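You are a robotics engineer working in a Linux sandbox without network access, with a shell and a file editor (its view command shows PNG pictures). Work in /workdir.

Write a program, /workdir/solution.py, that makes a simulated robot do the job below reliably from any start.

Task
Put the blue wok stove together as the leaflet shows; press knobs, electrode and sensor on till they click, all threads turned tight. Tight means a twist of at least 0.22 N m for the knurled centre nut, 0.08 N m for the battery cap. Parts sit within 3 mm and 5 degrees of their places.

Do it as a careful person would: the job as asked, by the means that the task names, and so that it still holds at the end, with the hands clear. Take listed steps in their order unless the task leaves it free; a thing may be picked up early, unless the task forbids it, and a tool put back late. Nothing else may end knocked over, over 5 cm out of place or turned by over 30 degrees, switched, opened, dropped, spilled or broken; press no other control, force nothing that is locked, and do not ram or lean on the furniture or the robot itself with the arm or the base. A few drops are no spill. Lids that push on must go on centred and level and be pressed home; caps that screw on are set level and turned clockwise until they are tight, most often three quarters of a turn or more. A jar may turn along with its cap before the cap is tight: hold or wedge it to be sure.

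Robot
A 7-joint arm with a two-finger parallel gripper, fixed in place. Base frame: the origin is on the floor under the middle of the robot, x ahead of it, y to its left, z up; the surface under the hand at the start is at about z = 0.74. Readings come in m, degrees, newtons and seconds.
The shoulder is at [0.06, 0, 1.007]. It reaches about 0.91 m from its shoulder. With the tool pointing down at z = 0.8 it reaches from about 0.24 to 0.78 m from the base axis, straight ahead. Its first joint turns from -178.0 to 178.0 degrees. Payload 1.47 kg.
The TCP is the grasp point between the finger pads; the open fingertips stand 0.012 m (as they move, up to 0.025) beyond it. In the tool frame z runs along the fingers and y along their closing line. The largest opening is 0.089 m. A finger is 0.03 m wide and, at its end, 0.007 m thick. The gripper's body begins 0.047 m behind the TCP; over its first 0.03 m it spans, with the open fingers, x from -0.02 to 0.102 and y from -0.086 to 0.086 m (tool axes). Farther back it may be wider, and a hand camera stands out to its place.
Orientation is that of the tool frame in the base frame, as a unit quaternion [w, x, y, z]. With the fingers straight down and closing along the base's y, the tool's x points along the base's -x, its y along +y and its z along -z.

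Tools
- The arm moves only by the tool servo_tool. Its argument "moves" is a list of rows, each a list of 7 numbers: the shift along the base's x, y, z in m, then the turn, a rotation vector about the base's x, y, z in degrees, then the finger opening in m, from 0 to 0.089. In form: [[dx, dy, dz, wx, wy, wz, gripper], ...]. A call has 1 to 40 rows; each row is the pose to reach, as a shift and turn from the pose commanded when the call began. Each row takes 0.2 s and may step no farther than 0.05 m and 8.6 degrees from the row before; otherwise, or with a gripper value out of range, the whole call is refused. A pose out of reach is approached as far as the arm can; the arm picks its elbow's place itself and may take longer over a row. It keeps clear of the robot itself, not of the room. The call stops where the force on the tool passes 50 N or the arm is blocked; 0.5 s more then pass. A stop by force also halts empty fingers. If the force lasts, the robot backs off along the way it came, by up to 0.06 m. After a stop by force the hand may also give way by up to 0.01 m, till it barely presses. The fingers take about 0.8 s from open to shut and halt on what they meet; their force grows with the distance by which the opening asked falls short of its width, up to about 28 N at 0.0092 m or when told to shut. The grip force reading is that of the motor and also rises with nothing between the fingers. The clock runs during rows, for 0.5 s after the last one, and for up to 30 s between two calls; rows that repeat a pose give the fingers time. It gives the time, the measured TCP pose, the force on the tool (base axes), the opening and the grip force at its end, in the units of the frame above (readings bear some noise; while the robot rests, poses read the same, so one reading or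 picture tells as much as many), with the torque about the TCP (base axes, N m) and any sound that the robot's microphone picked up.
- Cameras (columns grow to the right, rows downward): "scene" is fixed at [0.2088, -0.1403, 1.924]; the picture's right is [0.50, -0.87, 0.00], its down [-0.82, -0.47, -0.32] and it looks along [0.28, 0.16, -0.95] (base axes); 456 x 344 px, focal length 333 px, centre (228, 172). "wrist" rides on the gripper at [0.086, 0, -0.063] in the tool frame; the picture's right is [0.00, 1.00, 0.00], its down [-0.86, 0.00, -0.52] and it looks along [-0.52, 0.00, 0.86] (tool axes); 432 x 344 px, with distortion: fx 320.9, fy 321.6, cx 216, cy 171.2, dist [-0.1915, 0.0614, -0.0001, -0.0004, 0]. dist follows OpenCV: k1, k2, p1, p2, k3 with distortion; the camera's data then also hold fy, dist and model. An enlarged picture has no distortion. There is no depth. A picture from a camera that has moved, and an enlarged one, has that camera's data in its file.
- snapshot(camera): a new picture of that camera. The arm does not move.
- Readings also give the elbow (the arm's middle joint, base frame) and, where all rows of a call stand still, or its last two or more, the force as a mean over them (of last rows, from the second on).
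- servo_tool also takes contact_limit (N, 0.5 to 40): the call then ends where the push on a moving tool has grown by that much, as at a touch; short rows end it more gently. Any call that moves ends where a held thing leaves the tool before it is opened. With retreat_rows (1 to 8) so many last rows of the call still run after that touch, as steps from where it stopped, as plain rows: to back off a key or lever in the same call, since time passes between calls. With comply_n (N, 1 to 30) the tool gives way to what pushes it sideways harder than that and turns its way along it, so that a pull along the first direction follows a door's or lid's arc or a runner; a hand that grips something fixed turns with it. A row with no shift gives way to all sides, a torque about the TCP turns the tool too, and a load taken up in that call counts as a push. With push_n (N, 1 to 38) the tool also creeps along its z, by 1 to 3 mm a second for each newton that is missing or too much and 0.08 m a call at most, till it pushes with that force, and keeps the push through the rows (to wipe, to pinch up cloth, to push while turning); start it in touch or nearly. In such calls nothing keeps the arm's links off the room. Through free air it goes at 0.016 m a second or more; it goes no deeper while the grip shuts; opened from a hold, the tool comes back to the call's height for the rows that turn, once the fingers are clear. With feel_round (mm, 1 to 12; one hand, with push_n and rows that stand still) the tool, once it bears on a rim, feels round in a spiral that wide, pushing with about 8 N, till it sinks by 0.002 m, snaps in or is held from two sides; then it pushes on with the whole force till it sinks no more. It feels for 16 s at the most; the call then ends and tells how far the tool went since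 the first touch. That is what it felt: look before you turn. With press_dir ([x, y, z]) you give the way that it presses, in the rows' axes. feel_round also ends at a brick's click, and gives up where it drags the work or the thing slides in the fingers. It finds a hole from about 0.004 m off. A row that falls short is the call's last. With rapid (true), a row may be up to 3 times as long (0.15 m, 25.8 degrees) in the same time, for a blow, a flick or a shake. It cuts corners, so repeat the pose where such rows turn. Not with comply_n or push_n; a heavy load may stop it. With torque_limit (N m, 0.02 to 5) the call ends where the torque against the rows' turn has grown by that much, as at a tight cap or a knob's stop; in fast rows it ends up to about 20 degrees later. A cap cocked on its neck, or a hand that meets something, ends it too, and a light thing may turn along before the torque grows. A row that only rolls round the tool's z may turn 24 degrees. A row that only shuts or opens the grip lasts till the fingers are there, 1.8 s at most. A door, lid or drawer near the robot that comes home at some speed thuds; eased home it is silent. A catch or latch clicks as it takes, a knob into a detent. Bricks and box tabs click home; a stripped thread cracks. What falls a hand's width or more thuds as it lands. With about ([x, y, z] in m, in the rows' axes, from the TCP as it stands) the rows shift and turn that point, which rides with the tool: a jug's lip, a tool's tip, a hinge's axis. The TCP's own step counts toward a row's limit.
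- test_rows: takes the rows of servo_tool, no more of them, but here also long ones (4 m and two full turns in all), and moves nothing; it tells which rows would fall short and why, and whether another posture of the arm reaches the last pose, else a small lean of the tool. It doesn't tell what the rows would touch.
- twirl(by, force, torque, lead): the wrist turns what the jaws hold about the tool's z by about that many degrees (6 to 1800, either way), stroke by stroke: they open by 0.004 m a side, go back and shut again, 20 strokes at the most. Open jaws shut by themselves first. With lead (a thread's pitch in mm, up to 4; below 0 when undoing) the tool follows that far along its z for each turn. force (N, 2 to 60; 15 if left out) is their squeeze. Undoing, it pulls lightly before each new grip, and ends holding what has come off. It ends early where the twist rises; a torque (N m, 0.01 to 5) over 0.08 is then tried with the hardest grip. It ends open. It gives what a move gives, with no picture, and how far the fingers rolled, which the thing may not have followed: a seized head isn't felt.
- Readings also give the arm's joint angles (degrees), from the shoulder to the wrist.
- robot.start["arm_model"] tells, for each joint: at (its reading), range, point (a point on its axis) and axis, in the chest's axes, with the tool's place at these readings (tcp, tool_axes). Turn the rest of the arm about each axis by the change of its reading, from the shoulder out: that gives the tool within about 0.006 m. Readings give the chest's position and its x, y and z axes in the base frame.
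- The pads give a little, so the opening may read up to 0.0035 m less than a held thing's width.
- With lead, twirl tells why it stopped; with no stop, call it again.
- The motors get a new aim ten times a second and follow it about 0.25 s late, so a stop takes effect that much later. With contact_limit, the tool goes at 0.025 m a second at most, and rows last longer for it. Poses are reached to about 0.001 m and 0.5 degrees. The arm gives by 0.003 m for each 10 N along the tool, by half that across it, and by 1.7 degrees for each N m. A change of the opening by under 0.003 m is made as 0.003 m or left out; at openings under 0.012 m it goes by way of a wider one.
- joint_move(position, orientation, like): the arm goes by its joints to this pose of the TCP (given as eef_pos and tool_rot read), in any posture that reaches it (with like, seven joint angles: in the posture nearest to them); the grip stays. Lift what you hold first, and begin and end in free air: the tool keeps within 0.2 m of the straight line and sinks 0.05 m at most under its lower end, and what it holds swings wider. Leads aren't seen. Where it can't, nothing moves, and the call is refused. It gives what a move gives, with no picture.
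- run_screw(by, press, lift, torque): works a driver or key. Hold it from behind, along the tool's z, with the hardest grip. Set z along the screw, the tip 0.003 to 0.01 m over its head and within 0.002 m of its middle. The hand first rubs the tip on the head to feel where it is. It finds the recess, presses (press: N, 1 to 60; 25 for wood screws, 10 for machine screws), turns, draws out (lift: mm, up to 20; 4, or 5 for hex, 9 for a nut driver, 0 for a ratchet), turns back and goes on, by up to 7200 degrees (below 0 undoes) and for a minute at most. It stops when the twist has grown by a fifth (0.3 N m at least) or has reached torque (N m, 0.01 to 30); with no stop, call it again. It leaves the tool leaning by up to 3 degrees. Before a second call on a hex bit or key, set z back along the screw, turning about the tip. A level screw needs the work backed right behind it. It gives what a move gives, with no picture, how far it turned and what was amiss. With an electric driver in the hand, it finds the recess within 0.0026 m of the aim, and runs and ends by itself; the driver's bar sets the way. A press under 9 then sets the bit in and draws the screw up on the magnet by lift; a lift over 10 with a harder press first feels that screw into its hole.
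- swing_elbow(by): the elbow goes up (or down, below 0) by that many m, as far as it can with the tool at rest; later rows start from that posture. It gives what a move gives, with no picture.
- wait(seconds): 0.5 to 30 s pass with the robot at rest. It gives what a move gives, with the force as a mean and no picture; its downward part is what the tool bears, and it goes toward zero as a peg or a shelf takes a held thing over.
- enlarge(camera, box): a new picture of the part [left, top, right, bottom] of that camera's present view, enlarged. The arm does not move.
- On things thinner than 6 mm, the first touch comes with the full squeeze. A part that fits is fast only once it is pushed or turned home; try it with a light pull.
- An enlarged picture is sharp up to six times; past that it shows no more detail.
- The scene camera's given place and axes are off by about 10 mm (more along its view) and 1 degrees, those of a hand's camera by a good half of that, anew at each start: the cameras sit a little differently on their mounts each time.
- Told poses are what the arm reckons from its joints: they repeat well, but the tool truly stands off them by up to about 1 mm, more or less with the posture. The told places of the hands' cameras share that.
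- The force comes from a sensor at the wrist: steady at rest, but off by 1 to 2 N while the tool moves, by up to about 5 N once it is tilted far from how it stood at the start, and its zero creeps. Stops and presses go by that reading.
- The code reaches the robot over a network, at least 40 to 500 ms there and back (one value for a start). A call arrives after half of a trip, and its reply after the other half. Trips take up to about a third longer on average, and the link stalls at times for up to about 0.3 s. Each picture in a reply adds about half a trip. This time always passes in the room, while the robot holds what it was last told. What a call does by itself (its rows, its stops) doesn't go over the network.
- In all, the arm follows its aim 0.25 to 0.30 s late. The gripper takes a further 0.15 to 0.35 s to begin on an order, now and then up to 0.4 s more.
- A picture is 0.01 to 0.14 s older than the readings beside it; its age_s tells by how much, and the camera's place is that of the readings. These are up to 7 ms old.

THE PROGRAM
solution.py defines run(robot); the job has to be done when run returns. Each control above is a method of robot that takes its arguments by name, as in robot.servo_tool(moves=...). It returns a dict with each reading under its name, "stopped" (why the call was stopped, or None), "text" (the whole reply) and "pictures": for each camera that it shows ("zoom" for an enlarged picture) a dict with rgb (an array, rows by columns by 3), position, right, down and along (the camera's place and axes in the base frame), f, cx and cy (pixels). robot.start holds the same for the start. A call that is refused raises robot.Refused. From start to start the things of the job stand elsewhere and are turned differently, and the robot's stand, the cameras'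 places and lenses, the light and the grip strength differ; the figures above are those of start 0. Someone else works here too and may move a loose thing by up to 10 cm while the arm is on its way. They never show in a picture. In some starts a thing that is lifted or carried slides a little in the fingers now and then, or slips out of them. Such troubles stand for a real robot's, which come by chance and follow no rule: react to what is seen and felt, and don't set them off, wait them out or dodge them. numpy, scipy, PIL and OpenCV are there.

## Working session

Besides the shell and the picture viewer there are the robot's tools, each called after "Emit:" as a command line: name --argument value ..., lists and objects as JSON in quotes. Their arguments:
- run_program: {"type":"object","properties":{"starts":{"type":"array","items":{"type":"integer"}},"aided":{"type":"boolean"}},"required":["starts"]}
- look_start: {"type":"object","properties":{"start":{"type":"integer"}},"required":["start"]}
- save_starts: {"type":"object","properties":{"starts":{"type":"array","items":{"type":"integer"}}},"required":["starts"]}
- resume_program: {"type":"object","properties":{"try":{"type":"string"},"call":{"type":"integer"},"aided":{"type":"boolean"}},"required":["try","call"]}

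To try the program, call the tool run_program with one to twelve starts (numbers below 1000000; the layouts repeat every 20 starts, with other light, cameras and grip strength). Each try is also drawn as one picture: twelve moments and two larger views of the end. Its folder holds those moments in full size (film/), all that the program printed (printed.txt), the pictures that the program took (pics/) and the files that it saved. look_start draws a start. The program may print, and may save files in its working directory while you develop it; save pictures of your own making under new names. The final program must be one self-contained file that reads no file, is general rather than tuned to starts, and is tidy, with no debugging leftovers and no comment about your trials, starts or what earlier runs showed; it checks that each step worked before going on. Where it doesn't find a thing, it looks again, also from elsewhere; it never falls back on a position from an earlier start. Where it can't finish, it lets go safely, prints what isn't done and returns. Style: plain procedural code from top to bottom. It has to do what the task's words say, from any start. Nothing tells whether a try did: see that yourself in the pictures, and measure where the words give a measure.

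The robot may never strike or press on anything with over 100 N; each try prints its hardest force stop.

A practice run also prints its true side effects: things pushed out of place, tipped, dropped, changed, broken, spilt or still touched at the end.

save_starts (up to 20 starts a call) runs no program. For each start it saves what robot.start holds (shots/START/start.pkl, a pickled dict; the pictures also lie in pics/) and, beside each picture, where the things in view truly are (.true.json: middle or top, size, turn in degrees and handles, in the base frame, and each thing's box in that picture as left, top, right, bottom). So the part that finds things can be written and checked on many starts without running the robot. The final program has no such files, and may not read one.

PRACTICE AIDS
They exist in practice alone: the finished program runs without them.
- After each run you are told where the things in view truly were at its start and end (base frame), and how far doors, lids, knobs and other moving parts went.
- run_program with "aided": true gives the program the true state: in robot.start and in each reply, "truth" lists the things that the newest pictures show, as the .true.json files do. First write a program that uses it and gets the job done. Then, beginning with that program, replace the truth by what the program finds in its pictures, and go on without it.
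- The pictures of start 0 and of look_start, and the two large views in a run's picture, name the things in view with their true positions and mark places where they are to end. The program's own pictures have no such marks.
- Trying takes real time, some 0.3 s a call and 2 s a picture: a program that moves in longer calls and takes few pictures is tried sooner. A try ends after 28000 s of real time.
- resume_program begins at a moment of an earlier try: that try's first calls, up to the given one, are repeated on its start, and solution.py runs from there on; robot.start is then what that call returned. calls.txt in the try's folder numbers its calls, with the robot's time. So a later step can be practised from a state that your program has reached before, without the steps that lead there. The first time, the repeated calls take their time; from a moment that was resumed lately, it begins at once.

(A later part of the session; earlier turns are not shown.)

```bash
cd /workdir && cat src/p5_job.py
```

```text
# ---------------------------------------------------------------------------------------------
# The parts, and how to hold them
# ---------------------------------------------------------------------------------------------

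def part(seat, entry, band, width, wall=0.0, play=6.0, touch=8.0, give=0.0):
    """How a kind of part is handled.

    seat, entry: the height of its foot when it is home, and when it first meets the stove.
    band, width: between which heights over its foot it is gripped, and how wide it is there.
    wall: how far from its axis that is, for a part that is held by its wall.
    play: how much wider the fingers open.
    touch: the force in N that ends its way down.  give: how far it then is still to be driven.
    """
    return SimpleNamespace(seat=seat, entry=entry, band=band, width=width, wall=wall, play=play,
                           touch=touch, give=give)


PARTS = {
    "pan": part(46, 104, (5, 18), 5.6, wall=63, touch=4),
    "collar": part(49, 104, (3, 18), 30),
    "burner": part(67, 104, (17, 28), 35.5),
    "nut": part(95, 104, (3, 14), 33.6, play=9, give=8),
    "large ring": part(79, 116, (6, 26), 16.8, wall=52.6, touch=5),
    "small ring": part(83, 116, (8, 20), 56, play=4),
    "burner cap": part(109, 116, (2.5, 13), 42),
    "electrode": part(52.3, 64, (22, 42), 13, give=1.5),
    "sensor": part(52.3, 64, (22, 42), 13, give=1.5),
    "shield": part(40, 108, (34, 60), 5.5, wall=94.85, touch=4),
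    "support": part(40, 66, (72, 100), 6, touch=5),
    FALLEN: part(40, 66, (58, 74), 20, touch=5),
    "battery": part(40, 72, (35, 50), 14.4),
    "battery cap": part(64, 90, (14, 31), 29.6, play=9, give=4),
    "knob": part(47, 60, (4, 19), 33.4, touch=16),
}
TIGHT = {"nut": 0.32, "battery cap": 0.13}
COVERED = ["pan", "collar", "burner", "nut", "battery"]
PITCH = 2.0
SUPPORT_POISE = -7.0
UNSEEN_SLIDE = 28
RUN_IN, FIRST_LIFT = 40, 12
STROKE = 110
ROUNDS, ATTEMPTS = 3, 4
LEANS = (0, 7, -7, 14, -14, 20, -20, 26, -26, 32, -32, 38, 44, 50)
SHIFTS = (0, 6, -6, 10, -10)


def spec_of(name):
    return PARTS[kind_of(name)]


def leaflet_order():
    """The parts in the leaflet's order, each with its place on the stove."""
    order = [(name, pose()) for name in ("pan", "collar", "burner", "nut", "large ring",
                                         "small ring", "burner cap")]
    order += [(name, pose((*place, 0))) for name, place in SOCKETS.items()]
    order += [("shield", pose()), *zip(names_of("support"), SLOTS)]
    order += [(name, pose((*TUBE, 0))) for name in ("battery", "battery cap")]
    order += [(name, pose((*place, 0))) for name, place in zip(names_of("knob"), VALVES)]
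    return {name: raised(place, spec_of(name).seat) for name, place in order}


PLACES = leaflet_order()


def seat_of(name):
    return state.things["stove"].frame @ PLACES[name]


def grip_on(spec, lean, side, shift, cant):
    """The hand's pose in the frame of a part that it holds; no finger goes under the band."""
    middle, angle = np.mean(spec.band), np.radians(lean)
    depth = (middle - spec.band[0] - 16 * abs(np.sin(angle))) / np.cos(angle)
    height = middle + (spec.width / 2 + 7) * abs(np.sin(np.radians(cant)))
    return (pose((shift, side * spec.wall, height), axes=hand_axes(0, lean) @ turn([cant, 0, 0]))
            @ pose((0, 0, depth - fingertips(spec.width))))


def pick_opening(name):
    return spec_of(name).width + (8 if state.things[name].askew else 14)


def backed_off(hand, distance):
    return hand @ pose((0, 0, -distance))


def rise_over(name):
    """How far the hand must rise from its grip on a part to be clear of it."""
    return state.things[name].form.height - spec_of(name).band[0] + 25


def cloud_near(frame, without):
    cloud = cloud_without(without)
    return cloud[length(cloud[:, :2] - frame[:2, 3]) < 270]


def awkwardness(hand, opening, rise, cloud):
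    """A cost for coming down to a pose from a height over it; infinite if that cannot be done."""
    if not (reachable(hand) and reachable(raised(hand, rise))):
        return np.inf
    gap = min(clearance(raised(hand, height), opening, cloud) for height in (0, 30))
    if gap < 0.7:
        return np.inf
    roll = abs(wrist_roll(hand) - 180)
    stretch = max(0, 15 - spare_reach(raised(hand, rise + 30)))
    return 20 / min(gap, 16) + roll / 120 + max(0, roll - 140) / 5 + stretch / 5


def purchase(grip, band, width):
    """How much of a stretch of the z axis lies between the pads."""
    x, _, z = apply(inverse(grip), grid([0], [0], np.arange(*band, 0.5))).T
    return 0.5 * np.sum((np.abs(x) < 14.5) & (z < fingertips(width)))


def grips_for(spec, cants):
    """The ways to hold a part, with a cost for leaning and for a small hold, cheapest first."""
    grips = []
    sides, shifts = ((1, -1), [0]) if spec.wall else ([0], SHIFTS)
    for lean, side, shift, cant in grid(LEANS, sides, shifts, cants):
        grip = grip_on(spec, lean, side, shift, cant)
        hold = purchase(grip, spec.band, spec.width)
        if hold >= 4:
            grips.append((abs(lean) / 4 + abs(shift) / 4 + abs(cant) + 20 / hold, grip))
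    return sorted(grips, key=lambda item: item[0])


def plan(name, seat, square=False, cants=(0,)):
    """The best hand poses for taking a part and for putting it at a seat, or None."""
    thing, spec = state.things[name], spec_of(name)
    near_thing, near_seat = cloud_near(thing.frame, name), cloud_near(seat, name)
    spins = [pose(yaw=yaw) for yaw in range(0, 360, 5)]
    if is_flat(name):
        spins = [pose((SUPPORT_POISE, 0, 0), yaw) for yaw in (0, 180)]
    best, best_cost = None, np.inf
    for cost, grip in grips_for(spec, cants)[:1 if square else None]:
        if cost + 5 > best_cost:
            break
        picks, puts = ([frame @ spin @ grip for spin in spins] for frame in (thing.frame, seat))
        pick_costs = np.array([awkwardness(hand, pick_opening(name), rise_over(name), near_thing)
                               for hand in picks])
        if np.isinf(pick_costs).all():
            continue
        rise = spec.entry - spec.seat + 25
        put_costs = [awkwardness(hand, spec.width + spec.play, rise, near_seat) for hand in puts]
        if square:
            put_costs = np.mean([np.roll(put_costs, n) for n in range(STROKE // 5 + 1)], 0)
        costs = cost + pick_costs[:, None] + put_costs
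        if is_flat(name):
            costs[~np.eye(2, dtype=bool)] = np.inf
        if costs.min() < best_cost:
            i, j = np.unravel_index(costs.argmin(), costs.shape)
            best, best_cost = (picks[i], puts[j]), costs.min()
            info = (round(np.degrees(np.arcsin(-grip[0, 2]))), np.sign(grip[1, 3]), round(apply(inverse(grip), [0, 0, np.mean(spec.band)])[0]), round(wrist_roll(picks[i])), round(wrist_roll(puts[j])), round(clearance(picks[i], pick_opening(name), near_thing), 1), round(clearance(puts[j], spec.width + spec.play, near_seat), 1))  #DBG
    trace('  plan', name, best and [float(x) for x in info], round(best_cost, 1))  #DBG
    return best


def free_spots(name):
    """Poses on the table for a part to stand at, first those most clear and in easy reach."""
    thing = state.things[name]
    places = grid(spread(700, 15), spread(700, 15)) + SHOULDER[:2]
    table_top = cv2.convexHull(state.first_places)
    places = places[[cv2.pointPolygonTest(table_top, tuple(place), False) > 0 for place in places]]
    room = cKDTree(cloud_without(name)[:, :2]).query(places)[0] - thing.form.radius
    costs = (3 * np.maximum(90 - room, 0) + np.abs(length(places - SHOULDER[:2]) - 450) / 2
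             + length(places - thing.frame[:2, 3]) / 10)
    return [pose((*place, TABLE)) for place in places[np.argsort(costs)[:150]]]


# ---------------------------------------------------------------------------------------------
# Picking up and putting down
# ---------------------------------------------------------------------------------------------

def lose_sight_of(name):
    """Forget where a thing is, but keep where it first went missing, to look there again."""
    place = state.things.pop(name).frame[:3, 3]
    state.last_seen = state.last_seen if state.losses else place
    state.losses += 1
    trace('  LOST', name, place, peek(name))  #DBG


def go_beside(name, frame):
    """Bring the camera to where it sees the face of a support."""
    middle = apply(frame, state.things[name].form.middle)
    hand = min((viewpoint(middle, 230, heading(frame[:3, 0]) + side, 0) for side in (90, -90)),
               key=lambda hand: abs(wrist_roll(hand) - 180) - 2 * min(0, spare_reach(hand)))
    travel(within_reach(hand))


def inspect(name, seat):
    """Measure how a part stands at a seat, where it may lean or ride up; tells if it is there."""
    thing, flat = state.things[name], is_flat(name)
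    thing.frame = seat
    shot = look_at(name, 14)
    others = neighbours(name, seat)
    guesses = [seat @ step([0, 0, 0, 0, angle, 0]) for angle in spread(15 if flat else 0, 1)]
    found = []
    for heights in ([0], range(4, 16, 2 if flat else 1)):
        shifts = grid(spread(5 if flat else 3, 1), spread(3, 1), heights) @ seat[:3, :3].T
        frame = best_pose(thing.form, guesses, [shot], others, shifts)
        frame = fit(thing.form, frame, [shot], (2, 2, 0, 2, 2, 1 if flat else 0), others)
        found.append((frame, agreement(thing.form, frame, [shot], others)[0]))
    home, riding = found
    thing.frame, score = riding if riding[1] > 1.15 * home[1] + 0.02 else home
    trace('  ended' if length((seat - seat_of(name))[:3, 3]) < 5 else '  side', apply(thing.frame, thing.form.middle) - apply(seat, thing.form.middle), round(tilt(thing.frame), 1), round(score, 2), truth_gap(name, thing.frame))  #DBG
    keep(shot, name + ' ended', [(thing.form, thing.frame)])  #DBG
    return score > 0.25


def inspect_from_behind(name, seat):
    """Take a second look at a part, from the other side."""
    middle = apply(seat, state.things[name].form.middle)
    hands = [viewpoint(middle, 250, hand_yaw(state.hand) + angle, 0) for angle in (180, 120, -120)]
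    hand = next(filter(reachable, hands), None)
    return hand is not None and travel(hand) and inspect(name, seat)


def hover_over(name, grip):
    """Come down to just over a part and see exactly where it is; tells if it is there."""
    thing = state.things[name]
    if is_flat(name) and tilt(thing.frame) < 1:
        go_beside(name, thing.frame)
        if not inspect(name, thing.frame):
            return False
    if not travel(raised(thing.frame @ grip, rise_over(name))):
        return False
    shot = look_at(name)
    others = neighbours(name, thing.frame)
    if is_flat(name):
        frame = fit(thing.form, thing.frame, [shot], (0, 2, 0, 0, 0, 2), others)
    else:
        yaws = spread(12, 3) if has_toppled(thing.frame) else (0,)
        frame, _ = settle(thing.form, thing.frame, [shot], others, 5, 0.7, yaws)
    score = agreement(thing.form, frame, [shot], others)[0]
    trace('  hover', vec(inverse(thing.frame) @ frame)[[0, 1, 5]], round(score, 2), truth_gap(name, frame))  #DBG
    keep(shot, name + ' hover', [(thing.form, frame)])  #DBG
    if score < 0.2:
        return False
    thing.frame = frame
    move_exactly(raised(frame @ grip, rise_over(name) - 20))
    return True


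def take_hold(name, hand):
    """Shut the fingers on a part, coming from above, or along the fingers if it lies askew."""
    thing, spec = state.things[name], spec_of(name)
    grip = inverse(thing.frame) @ hand
    state.asked = pick_opening(name)
    if not (travel(backed_off(hand, RUN_IN)) if thing.askew else hover_over(name, grip)):
        return False
    hand = thing.frame @ grip
    move(hand, 4, contact_limit=7)
    trace('  down', vec(inverse(hand) @ state.hand), state.force)  #DBG
    if arrived(hand, 3):
        state.slipped = False
        set_opening(0)
        state.shut_on = state.opening
        trace('  shut', round(state.opening, 1), state.force)  #DBG
        if holding() and abs(state.opening - spec.width) < 4:
            return True
    let_go(name)
    return False


def let_go(name, play=None):
    spec = spec_of(name)
    set_opening(max(spec.width, state.opening if holding() else 0) + (play or spec.play))
    if name == FALLEN or state.things[name].askew:
        move(backed_off(state.hand, RUN_IN), 5)
    move(within_reach(raised(state.hand, rise_over(name))), 10)


def pads():
    return state.hand @ pose((0, 0, 15))


def grasp(name, hand):
    """Take hold of a part, and note how it sits in the fingers."""
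    if not take_hold(name, hand):
        lose_sight_of(name)
        return False
    thing = state.things[name]
    state.taken_from, state.losses, state.seen_in_hand = thing.frame, 0, None
    if thing.askew:
        state.in_hand = inverse(hand) @ thing.frame
    elif is_flat(name):
        in_hand = inverse(state.hand) @ thing.frame
        face = [0, np.sign(in_hand[1, 1]), 0]
        up = in_hand[:3, 2] * [1, 0, 1] / length(in_hand[[0, 2], 2])
        state.in_hand = pose(in_hand[:3, 3] * [1, 0, 1], axes=np.c_[np.cross(face, up), face, up])
    else:
        shot = look_at(name)
        others = neighbours(name, thing.frame)
        dragged = 8 if spec_of(name).wall else 2
        thing.frame, _ = settle(thing.form, thing.frame, [shot], others, dragged, 0.5)
        state.in_hand = inverse(state.hand) @ thing.frame
        if not has_toppled(thing.frame):
            state.seen_in_hand = inverse(state.hand) @ fit_held(name, shot, thing.frame)[0]
        trace('  held', vec(inverse(state.taken_from) @ thing.frame)[:2], round(_, 2))  #DBG
        keep(shot, name + ' held', [(thing.form, thing.frame)])  #DBG
    return True


def comes_free(height, force):
    """Lift what is held, unless it is fast; then the hand goes back to where it was."""
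    begin = state.hand
    stopped = move(raised(begin, height), height / 7, contact_limit=force)["stopped"]
    fast = holding() and bool(stopped or state.hand[2, 3] < begin[2, 3] + height / 2)
    if fast:
        trace('  fast after', round(state.hand[2, 3] - begin[2, 3], 1), state.force)  #DBG
        move(begin, 2, contact_limit=force + 5)
    return not fast


def still_held(name):
    """Whether a part is still between the fingers."""
    state.things[name].frame = state.hand @ state.in_hand
    if not holding():
        lose_sight_of(name)
    return holding()


def fit_held(name, shot, guess):
    """The pose near a guess, and its agreement, of a part that can slide between the pads."""
    form = state.things[name].form
    others = neighbours(name, guess)
    frame = fit(form, guess, [shot], (3, 1, 3, 1, 3, 1), others, pads(), reaches=(8, 5, 3, 2))
    return frame, float(agreement(form, frame, [shot], others)[0])


def measure_slide(name, view=None):
    """See how far a part has slid in the fingers, if it is held so that this can be seen."""
    if state.seen_in_hand is None:
        return
    thing, view = state.things[name], view or look()
    before = state.hand @ state.seen_in_hand
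< truncated lines 337-571 >
...e(aim, opening, cloud)) if reachable(aim) else 0
        if gap < 0.7:
            return np.inf
    roll = abs(wrist_roll(hand) - 180)
    return 12 / gap + roll / 120 + (180 - tilt(hand)) / 15 + 8 * abs(hand[2, 1])


def way_out(name, seats):
    """The cost, seat and hand poses of the best way to take a part that lies askew to a seat."""
    thing, opening = state.things[name], pick_opening(name)
    near, own = cloud_near(thing.frame, name), apply(thing.frame, thing.form.hull)
    picks = []
    for cost, grip in free_grips(name):
        hand = thing.frame @ grip
        if is_steep(hand) and clearance(hand, opening, own) > 0.7:
            picks.append((cost + slant_cost(hand, opening, near), grip))
    picks = sorted((pick for pick in picks if pick[0] < np.inf), key=lambda pick: pick[0])
    ways = [(np.inf,)]
    for extra, seat in seats:
        near = cloud_near(seat, name)
        for cost, grip in [(cost, grip) for cost, grip in picks if is_steep(seat @ grip)][:30]:
            cost += extra + slant_cost(seat @ grip, opening, near)
            ways.append((cost, seat, thing.frame @ grip, seat @ grip))
    best = min(ways, key=lambda way: way[0])
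    trace('  WAY OUT', name, len(picks), round(best[0], 1), len(best) > 1 and (np.round(best[1][:3, 3]).tolist(), round(tilt(best[1])), round(180 - tilt(best[2])), round(180 - tilt(best[3])), np.round(apply(inverse(thing.frame) @ best[2], [0, 0, fingertips(spec_of(name).width)])).tolist()))  #DBG
    return best


def free_from_askew(name, uprights):
    """Stand a part that lies askew at one of some poses, or else lay it flat on the table.

    Tells if there is a way to do either.
    """
    state.things[name].askew = True
    seats = [(0, seat) for seat in uprights]
    if kind_of(name) in (FALLEN, *TOPPLING):
        spot, middle = free_spots(name)[0][:2, 3], state.things[name].form.height / 2
        seats += [(6, pose((*spot, 3), yaw) @ pose((-middle, 0, 0)) @ rest)
                  for yaw in range(0, 360, 20) for rest in ways_to_lie(name)]
    _, *way = way_out(name, seats)
    if way:
        transfer(name, *way)
    return bool(way)


def set_right(name, uprights):
    lies_flat = not state.things[name].askew
    return (lies_flat and stand_up(name, uprights)) or free_from_askew(name, uprights)


def recover_round_part(name):
    """Stand a probe in its socket, or another round part on the table; tells if there is a way."""
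    if name in SOCKETS:
        place = raised(seat_of(name), spec_of(name).give)
    else:
        place = raised(free_spots(name)[0], 3.5)
    if not set_right(name, [place @ pose(yaw=yaw) for yaw in range(0, 360, 10)]):
        return False
    if name in state.things and (name not in SOCKETS or has_toppled(state.things[name].frame)):
        lose_sight_of(name)
    return True


def recover_support(name):
    """Stand a support in the rack or in its own slot; tells if there is a way.

    Held by its leg, it goes only as deep into that slot as the shield allows.
    """
    seat = seat_of(name)
    in_rack = [state.things["rack"].frame @ place @ pose(yaw=yaw)
               for place in open_rack_places() for yaw in (0, 180)]
    if state.things[name].askew and free_from_askew(name, in_rack + [seat]):
        return True
    state.things[FALLEN] = state.things.pop(name)
    has_way = set_right(FALLEN, in_rack + [raised(seat, 14)])
    if FALLEN in state.things:
        thing = state.things[name] = state.things.pop(FALLEN)
        if length((thing.frame - raised(seat, 14))[:3, 3]) < 1:
            thing.frame = seat
        elif has_way and has_toppled(thing.frame):
            lose_sight_of(name)
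    return has_way


def nudge(name):
    """Push a part that cannot be gripped towards open table, with the tips of the shut fingers."""
    thing, chance = state.things[name], np.random.default_rng(state.losses)
    cloud, own = cloud_near(thing.frame, name), apply(thing.frame, thing.form.hull)
    known, pushes = cKDTree(cloud_without(name)[:, :2]), []
    for point in chance.choice(own, 1500):
        ahead, aside = towards(chance.uniform(0, 360)), chance.uniform([-9, -9, -5], [9, 9, -2])
        yaw = heading(ahead) + 90 * chance.integers(4)
        hand = raised(pose(point + aside, yaw, DOWN), fingertips(0))
        way = [pose(ahead * distance) @ hand for distance in range(-30, 41, 10)]
        if (reachable(raised(way[0], 40)) and reachable(way[-1]) and clearance(hand, 0, own) == 0
                and min(clearance(raised(way[0], height), 0, own) for height in (0, 20, 40)) > 3
                and all(clearance(aim, 0, cloud) > 1.5 for aim in way + [raised(way[0], 40)])):
            pushes.append((known.query((own + 50 * ahead)[:, :2])[0].mean(), way[0], way[-1]))
    trace('  NUDGE', name, len(pushes), pushes and [np.round(np.r_[p[0], p[1][:3, 3] - own.mean(0), heading((p[2] - p[1])[:, 3])]).tolist() for p in [max(pushes, key=lambda push: push[0])]])  #DBG
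    if pushes:
        _, begin, end = max(pushes, key=lambda push: push[0])
        set_opening(0)
        if travel(raised(begin, 40)) and not move(begin, 4, contact_limit=5)["stopped"]:
            move(end, 4, contact_limit=5)
            move(begin, 10, contact_limit=5)
        rise_clear()


# ---------------------------------------------------------------------------------------------
# Fitting and fastening
# ---------------------------------------------------------------------------------------------

def put_on_stove(name, hand):
    """Set a held part on its place; it is still held afterwards, unless it has slipped out."""
    spec = spec_of(name)
    depth = spec.entry - spec.seat
    if not carry(name, hand, depth):
        state.stove_in_doubt = grip_unchanged()
        return False
    view = look()
    stove = stove_from_here(view)
    if stove is None:
        return False
    measure_slide(name, view)
    if name in TIGHT and off_centre(name):
        return False
    return lower(name, stove @ PLACES[name], depth, spec.give)


def straighten(name):
    """Set a held support that leans in its slot upright, without taking it out."""
    hand = hand_for(name, seat_of(name))
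    move(raised(hand, 6), 2, contact_limit=15)
    move(raised(hand, -4), 2, contact_limit=spec_of(name).touch)
    trace('  STRAIGHTENED', vec(inverse(hand) @ state.hand), state.force)  #DBG
    return still_held(name)


def push_till_click(forces):
    """Push straight down, harder each time, until the part clicks home."""
    begin = state.hand
    for attempt, force in enumerate(forces):
        if not state.clicked:
            if attempt:
                move(raised(begin, 2), 5)
            move(raised(begin, -32), 0.9 if attempt else 1.5, contact_limit=force)
            trace('  pushed', force, round(state.hand[2, 3] - TABLE, 1), state.force)  #DBG
    return state.clicked


def upright_hands(place, opening):
    """The poses all round of a hand that points straight down with its fingertips at a place."""
    return [raised(pose(place, yaw, DOWN), fingertips(opening)) for yaw in range(0, 360, 5)]


def press_knob(name):
    """Press a knob home with the tips of the shut fingers."""
    thing = state.things[name]
    cloud = cloud_near(thing.frame, name)
    hand = min(upright_hands(apply(thing.frame, [0, 0, thing.form.height]), 0),
               key=lambda hand: awkwardness(raised(hand, -3), 0, 30, cloud))
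    set_opening(0)
    return travel(raised(hand, 8)) and push_till_click((36, 40))


def start_thread(name):
    """Turn a held nut or cap under a light push, until a pull shows that its thread has taken."""
    begin = state.hand
    for _ in range(3):
        move(state.hand @ pose(yaw=STROKE), push_n=4, torque_limit=TIGHT[name])
        trace('  started', round(state.hand[2, 3] - begin[2, 3], 1), round(wrap(hand_yaw(begin) - hand_yaw(state.hand))), state.force, state.reply['stopped'])  #DBG
        if not comes_free(7, 9):
            return True
        move_exactly(raised(begin, 2))
    return False


def screw_tight(name):
    """Turn a held nut or cap clockwise, stroke by stroke, until it twice resists the full twist."""
    spec, begin = spec_of(name), state.hand
    if not start_thread(name):
        return False
    begin = raised(begin, state.hand[2, 3] - begin[2, 3])
    left = max(0, apply(state.hand, state.in_hand[:3, 3])[2] - seat_of(name)[2, 3])
    turned_by, stops = 0.0, 0
    for _ in range(round(360 * spec.give / PITCH / STROKE) + 8):
        set_opening(spec.width + spec.play)
        move_exactly(raised(begin, -min(PITCH * turned_by / 360, left)))
        reply = note(state.robot.twirl(by=STROKE, force=20, torque=TIGHT[name], lead=PITCH))
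        turned_by += wrap(hand_yaw(begin) - hand_yaw(state.hand))
        stops = stops + 1 if "torque" in (reply["stopped"] or "") else 0
        if stops == 2:
            break
    set_opening(spec.width + spec.play)
    trace('  screwed', round(turned_by + STROKE), stops, round(left, 1))  #DBG
    return stops == 2


def sits_right(name):
    """Look at a part that has been let go, and tell whether it is at its place."""
    thing = state.things[name]
    if is_flat(name):
        go_beside(name, seat_of(name))
    stove = stove_from_here(look())
    seat = seat_of(name) if stove is None else stove @ PLACES[name]
    if not (inspect(name, seat) or inspect_from_behind(name, seat)):
        lose_sight_of(name)
        return False
    gap = apply(thing.frame, thing.form.middle) - apply(seat, thing.form.middle)
    upright = tilt(thing.frame) < (2 if is_flat(name) else 3.5)
    return length(gap[:2]) < 2.7 and abs(gap[2]) < 3 and upright


def fasten(name):
    """Let go of a part that has been put on, after making it fast in its own way."""
    state.clicked = False
    if name in TIGHT:
        fast = screw_tight(name)
    else:
        fast = name not in SOCKETS or push_till_click((25, 35))
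    if not fast and holding():
        return False
    let_go(name)
    if kind_of(name) == "knob":
        fast = press_knob(name)
        move(raised(state.hand, 25), 10)
        set_opening(60)
    if fast and (name in SOCKETS or kind_of(name) == "knob"):
        state.things[name].frame = seat_of(name)
        return True
    return sits_right(name) and fast


def has_landed_on_seat(name):
    """Whether a part that went missing over its seat has come down on it."""
    seat = seat_of(name)
    if state.last_seen is not None and length(state.last_seen[:2] - seat[:2, 3]) < 30:
        remember(name, seat)
        if not inspect_from_behind(name, seat):
            del state.things[name]
    return name in state.things


def find_again(name):
    """Search for a part; one that keeps getting lost may not be lying the way it seems to."""
    state.asked = WIDE_OPEN
    rise_clear()
    searches = [locate, has_landed_on_seat, find_askew]
    if state.losses and state.losses % 2 == 0:
        searches.reverse()
    return any(search(name) for search in searches)


def stands_ready(name):
    """Whether a part stands where it is known to; if not, a step is taken towards that."""
    if name in state.things and state.things[name].askew:
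        lose_sight_of(name)
    if name not in state.things and not find_again(name):
        trace('  NOT FOUND', name)  #DBG
        return False
    thing = state.things[name]
    if not (thing.askew or has_toppled(thing.frame)):
        return True
    has_way = recover_support(name) if is_flat(name) else recover_round_part(name)
    if not has_way and state.losses > 1:
        nudge(name)
    return False


def fit_part(name):
    """One attempt at taking a part, putting it on the stove and fastening it there."""
    if (state.stove_in_doubt and not find_stove_again()) or not stands_ready(name):
        return False
    hands = plan(name, seat_of(name), square=name in TIGHT)
    if hands is None:
        bring_nearer(name)
        return False
    if not grasp(name, hands[0]):
        return False
    from_seat = length((state.taken_from - seat_of(name))[:2, 3])
    if is_flat(name) and from_seat < 12:
        placed = straighten(name)
    elif comes_free(35, 15):
        placed = still_held(name) and put_on_stove(name, hands[1])
    else:
        placed = from_seat < 4
    if placed and fasten(name):
        return True
    if holding() and grip_unchanged() and not comes_free(35, 15):
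        let_go(name)
    elif name in state.things and state.asked == 0 and still_held(name):
        set_down(name, state.taken_from, hands[0])
    return False


def assemble():
    """Fit the parts in the leaflet's order, as far as that succeeds.

    Parts of one kind take turns, as one of them may be in the way of another.
    """
    for kind in dict.fromkeys(map(kind_of, PLACES)):
        for name in names_of(kind) * ROUNDS:
            state.losses = 0
            if name not in state.fitted: trace('==', name, state.reply['clock'])  #DBG
            if name not in state.fitted and any(fit_part(name) for _ in range(ATTEMPTS)):
                state.fitted.append(name)
        if not set(names_of(kind)) <= set(state.fitted):
            return


def take_last_look():
    """Look down on the stove, and strike off the parts that should show there but do not."""
    middle = apply(state.things["stove"].frame, [-50, 0, 50])
    state.asked = WIDE_OPEN
    if travel(within_reach(viewpoint(middle, 420, bearing(middle) + 180, 31.2))):
        shots = [ready(picture) for picture in quarter_pictures()]
        for name in [name for name in state.fitted if name not in COVERED]:
            form, seat = state.things[name].form, seat_of(name)
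            _, score = settle(form, seat, shots, neighbours(name, seat), 2, 1)
            trace('  last', name, round(score, 2), vec(inverse(seat) @ _)[:2], truth_gap(name, seat))  #DBG
            if score < 0.1:
                state.fitted.remove(name)


def withdraw():
    """Put down whatever is still held, and take the hand clear."""
    if holding():
        move(raised(state.hand, TABLE + 25 - state.hand[2, 3]), 5, contact_limit=8)
        set_opening(state.opening + 8)
    rise_clear()


def start_up(robot):
    state.robot, state.things, state.fitted = robot, {}, []
    state.offset, state.calibration, state.asked = np.zeros(3), np.eye(4), WIDE_OPEN
    state.last_seen, state.losses = None, 0
    state.stove_in_doubt = state.clicked = state.slipped = False
    wrist = robot.start["pictures"]["wrist"]
    state.picture_size, state.focal = np.array(wrist["rgb"].shape[1::-1], float), wrist["f"]
    note(robot.start)


def run(robot):
    start_up(robot)
    try:
        if look_over_table():
            assemble()
    except robot.Refused as refusal:
        print("The robot refused a call:", refusal)
    withdraw()
    if state.fitted:
        take_last_look()
    undone = [name for name in PLACES if name not in state.fitted]
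    print("Not done: " + ", ".join(undone) if undone else "The stove is put together.")
    finale()  #DBG
```

```bash
cd /workdir && sed -n 330,575p src/p5_job.py
```

```text
def measure_slide(name, view=None):
    """See how far a part has slid in the fingers, if it is held so that this can be seen."""
    if state.seen_in_hand is None:
        return
    thing, view = state.things[name], view or look()
    before = state.hand @ state.seen_in_hand
    swung = [pads() @ step([0, 0, 0, 0, angle, 0]) @ inverse(pads()) @ before
             for angle in spread(12, 3)]
    shifts = grid(spread(7, 0.7), [0], np.arange(-4, 15, 0.7)) @ state.hand[:3, :3].T
    thing.frame = best_pose(thing.form, swung, [view], neighbours(name, before), shifts)
    shot = look(np.vstack([apply(frame, thing.form.hull) for frame in (before, thing.frame)]), 8)
    unmoved, slid = fit_held(name, shot, before), fit_held(name, shot, thing.frame)
    seen = slid[0] if slid[1] > 1.1 * unmoved[1] + 0.02 else unmoved[0]
    slide = inverse(state.hand) @ seen @ inverse(state.seen_in_hand)
    if length((seen - before)[:3, 3]) > 0.8 or length(turn_between(before, seen)) > 0.8:
        state.in_hand, state.seen_in_hand = slide @ state.in_hand, slide @ state.seen_in_hand
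    thing.frame = state.hand @ state.in_hand
    trace('  slide', vec(pose((0, 0, -15)) @ slide @ pose((0, 0, 15))), round(unmoved[1], 2), round(slid[1], 2), truth_gap(name, thing.frame))  #DBG
    keep(shot, name + ' carried', [(thing.form, seen)])  #DBG


def stove_from_here(view):
    """The stove's pose as a picture from close by shows it, or None if it has been moved."""
    stove = state.things["stove"]
    others = neighbours("stove", stove.frame)
    nudges = grid(spread(2, 0.5), spread(2, 0.5), [0])
    frame = best_pose(stove.form, [stove.frame], [view], others, nudges)
    frame = fit(stove.form, frame, [view], (1, 1, 0, 0, 0, 0.1), others, pose(state.hand[:3, 3]))
    shifts = grid(spread(105, 3), spread(105, 3), [0])
    scores = agreement(stove.form, frame, [view], others, shifts)
    here, elsewhere = scores[length(shifts) < 1].max(), scores[length(shifts) > 5].max()
    trace('  stove', vec(inverse(stove.frame) @ frame)[[0, 1, 5]], round(here, 2), round(here / elsewhere, 2))  #DBG
    keep(view, 'stove', [(stove.form, frame)])  #DBG
    state.stove_in_doubt = here < 1.2 * elsewhere
    return None if state.stove_in_doubt else frame


def feeling_pattern(name, seat):
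    """The poses round its seat at which a part is tried in turn, if it meets a rim."""
    if is_flat(name):
        return [seat @ pose((x, y, 0))
                for y in (0, 2, -2) for x in (-1, 2, 5, 8, -4, -7, -10, -13, 11, 14)]
    return [seat] * 2 + [pose(radius * towards(hand_yaw(state.hand) + angle)) @ seat
                         for radius in (1.3, 2.6, 3.9) for angle in (0, 180, 90, 270)]


def hand_for(name, seat):
    """The hand's pose that brings a held part to a seat; a round part keeps its turn."""
    if not is_flat(name):
        seat = seat @ pose(yaw=heading((inverse(seat) @ state.hand @ state.in_hand)[:3, 0]))
    return seat @ inverse(state.in_hand)


def off_centre(name):
    """Whether a part sits so askew in the fingers that the wrist cannot turn it on its axis."""
    middle = apply(state.in_hand, state.things[name].form.middle)
    return length(middle[:2]) > 1.5 or tilt(state.in_hand) < 177.5


def carry(name, hand, depth):
    """Take a held part to where it hangs over a seat that lies some depth down.

    A support comes down a little outside of that, as its foot may have swung towards the shield.
    """
    over = raised(hand, depth + 22)
    if is_flat(name):
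        over = raised(pose(14 * (hand @ state.in_hand)[:3, 0]) @ hand, depth + 3 + UNSEEN_SLIDE)
    arrived_there = travel(over, name)
    return still_held(name) and arrived_there


def settle_in_slot(name, seat):
    """If a slot hems in a held support's foot, let it swing the support upright; tells if so."""
    begin, across, hand = state.hand, seat[:3, 1], hand_for(name, seat)
    pushes = [across @ move(pose(shift * across) @ begin, 2)["ft_force"] for shift in (5, -5)]
    hemmed_in = pushes[1] - pushes[0] > 2.5
    trace('  hemmed', round(pushes[1] - pushes[0], 1))  #DBG
    move(raised(hand, begin[2, 3] - hand[2, 3]) if hemmed_in else begin, 2)
    if hemmed_in:
        move(raised(hand, -4), 2, contact_limit=spec_of(name).touch)
        trace('  righted', round(state.hand[2, 3] - hand[2, 3], 1))  #DBG
    return hemmed_in


def lower(name, seat, depth, give=0.0):
    """Let a held part down to a seat, trying all round it if the part meets a rim.

    The camera sees only the edge of a held support and cannot tell how it has slid or swung, so
    unless that goes straight home, the hand feels whether its foot is in the slot.
    """
    unseen_slide = UNSEEN_SLIDE if is_flat(name) else 0
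    for attempt, aim in enumerate(feeling_pattern(name, seat)):
        if attempt:
            measure_slide(name)
        hand = hand_for(name, aim)
        move_exactly(raised(hand, depth + 3 + unseen_slide))
        for _ in range(2):
            if not holding() or state.hand[2, 3] < hand[2, 3] + give + 2.5:
                break
            move(raised(hand, -4), 2, contact_limit=spec_of(name).touch)
        height = state.hand[2, 3] - hand[2, 3] - give
        trace('  lowered', np.round((inverse(seat) @ aim)[:3, 3], 1) + 0.0, vec(inverse(hand) @ state.hand)[:2], round(height, 1), state.force)  #DBG
        seated = height < 2.5
        if is_flat(name) and holding() and (attempt or not seated):
            seated = height < depth - 2 and settle_in_slot(name, seat)
        if not still_held(name):
            return False
        if seated:
            return True
        move(raised(state.hand, hand[2, 3] + depth + 4 + unseen_slide - state.hand[2, 3]), 5)
    return False


def set_down(name, seat, hand):
    """Put a held part on the table or back in its stand, and let go of it."""
    in_stand = seat[2, 3] > TABLE + 4 and not has_toppled(seat)
    if not (grip_unchanged() and carry(name, hand, 22 if in_stand else 6)):
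        if holding():
            ease_down(name, hand)
        return
    measure_slide(name)
    if not (in_stand and lower(name, seat, 22)) and holding():
        hand = hand_for(name, seat)
        move_exactly(raised(hand, max(10, state.hand[2, 3] - hand[2, 3] - 18)))
        move(raised(hand, -4), 2, contact_limit=spec_of(name).touch)
    if name in state.things and still_held(name):
        let_go(name)
        remember(name, seat)


def ease_down(name, hand):
    """Lower a part that hangs askew in the fingers until it touches, and let go of it there."""
    trace('  EASE DOWN', state.opening)  #DBG
    hanging = 2 * state.things[name].form.radius
    if length((state.hand - hand)[:2, 3]) > 10:
        state.in_hand, state.shut_on = pose((0, 0, hanging)) @ state.in_hand, state.opening
        travel(raised(hand, hanging + 20), name)
    move(raised(state.hand, hand[2, 3] - state.hand[2, 3]), 5, contact_limit=10)
    state.things[name].frame = hand @ state.in_hand
    let_go(name, play=25)
    lose_sight_of(name)


def transfer(name, seat, pick, put):
    """Take a part with the hand at one pose, and set it down at a seat with the hand at another."""
    if not grasp(name, pick):
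        return
    askew = state.things[name].askew
    if not comes_free(FIRST_LIFT if askew else 35, 15):
        let_go(name)
        return
    if askew:
        move(backed_off(state.hand, RUN_IN), 5, contact_limit=15)
    if still_held(name):
        set_down(name, seat, put)


def bring_nearer(name):
    """Move a part to where the hand can take it squarely."""
    spot = free_spots(name)[0]
    hands = plan(name, spot, cants=(0, 3, -3, 5, -5))
    if hands:
        transfer(name, spot, *hands)


def hand_on_table(name, frame, side, lean):
    """The hand's pose on a toppled part, with the fingertips' lowest point just over the table.

    That point keeps far enough from the part's foot for the fingers not to reach much past it.
    """
    spec, hand = spec_of(name), pose(axes=hand_axes(heading(frame[:3, 2]) + side, lean))
    x, y, _ = apply(frame, [0, 0, max(np.mean(spec.band), 18.5)])
    lowest = apply(hand, [-16 * np.sign(lean), 0, fingertips(spec.width)])
    return pose([x, y, TABLE + 1.5] - lowest) @ hand


def stand_up(name, uprights):
    """Stand a toppled part at one of some poses, gripped from over its top on the robot's side.

    A part that does not lie right for this is first laid down so that it does. Tells if there is
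    a way to do either.
    """
    thing, cloud = state.things[name], cloud_without(name)
    frame, top = thing.frame, heading(thing.frame[:3, 2])

    def cost(*hands):
        return sum(awkwardness(hand, pick_opening(name), 45, cloud) for hand in hands)

    def laid(spot, angle=0):
        here = pose((*apply(frame, thing.form.middle)[:2], 0), top)
        return pose((*spot[:2, 3], 0), bearing(spot[:3, 3]) + 180 + angle) @ inverse(here) @ frame

    def best_way(picks, seats):
        ways = [(seat, pick, seat @ inverse(frame) @ pick) for pick in picks for seat in seats]
        way = min(ways, key=lambda way: cost(*way[1:]))
        return way if np.isfinite(cost(*way[1:])) else None

    way = None
    if abs(wrap(top - bearing(frame[:3, 3]))) > 150:
        way = best_way([hand_on_table(name, frame, 0, lean) for lean in (45, 51, 57)], uprights)
    if way is None:
        spot = min(free_spots(name), key=lambda spot: cost(hand_on_table(name, laid(spot), 0, 51)))
        picks = [hand_on_table(name, frame, side, lean)
                 for side, lean in ((0, 15), (0, 30), (0, -30), (180, -15), (180, 30))]
        way = best_way(picks, [laid(spot)]) or best_way(picks, [laid(spot, 22), laid(spot, -22)])
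    trace('  STAND UP', way and (round(tilt(way[0])), way[0][:2, 3], round(180 - tilt(way[1])), round(cost(*way[1:]), 1)), round(wrap(heading(frame[:3, 2]) - bearing(frame[:3, 3]))))  #DBG
    if way:
        transfer(name, *way)
    return bool(way)


def free_grips(name):
    """All sorts of ways to hold a part that lies askew, each with a cost for a small hold."""
    spec = spec_of(name)
    if name == FALLEN:
        pinches = [pose((0, 0, z), yaw) for z in (50, 66) for yaw in (90, -90)]
    elif is_flat(name):
        pinches = [pose((x, 0, z), yaw) for yaw in (0, 180)
                   for x, z in ((SUPPORT_POISE, 88), (0, 65), (0, 45))]
    else:
        level = heading(state.things[name].frame[2, :3])
        pinches = [pose(yaw=level + yaw) @ pose((0, side * spec.wall, np.mean(spec.band)))
                   for yaw in range(0, 360, 15) for side in ((1, -1) if spec.wall else [0])]
    grips, band = [], np.array(spec.band) - np.mean(spec.band)
    for lean, shift, depth in grid(spread(165, 15), spread(14, 7), range(-3, 11, 3)):
        grip = pose(axes=hand_axes(0, lean)) @ pose((shift, 0, depth - fingertips(spec.width)))
        hold = purchase(backed_off(grip, 2), band, spec.width)
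        grips += [(abs(shift) / 6 + 30 / hold, pinch @ grip) for pinch in pinches if hold >= 4]
    return grips


def is_steep(hand):
    return tilt(hand) > 124 and abs(hand[2, 1]) < 0.6


def slant_cost(hand, opening, cloud):
    """A cost for reaching in to a pose along the fingers and out again; infinite if barred."""
    gap = 16
    for lift, back in grid((0, FIRST_LIFT), (0, RUN_IN, 25, 12)):
        aim = backed_off(raised(hand, lift), back)
        gap = min(gap, clearance(aim, opening, cloud)) if reachable(aim) else 0
        if gap < 0.7:
            return np.inf
    roll = abs(wrist_roll(hand) - 180)
    return 12 / gap + roll / 120 + (180 - tilt(hand)) / 15 + 8 * abs(hand[2, 1])
```

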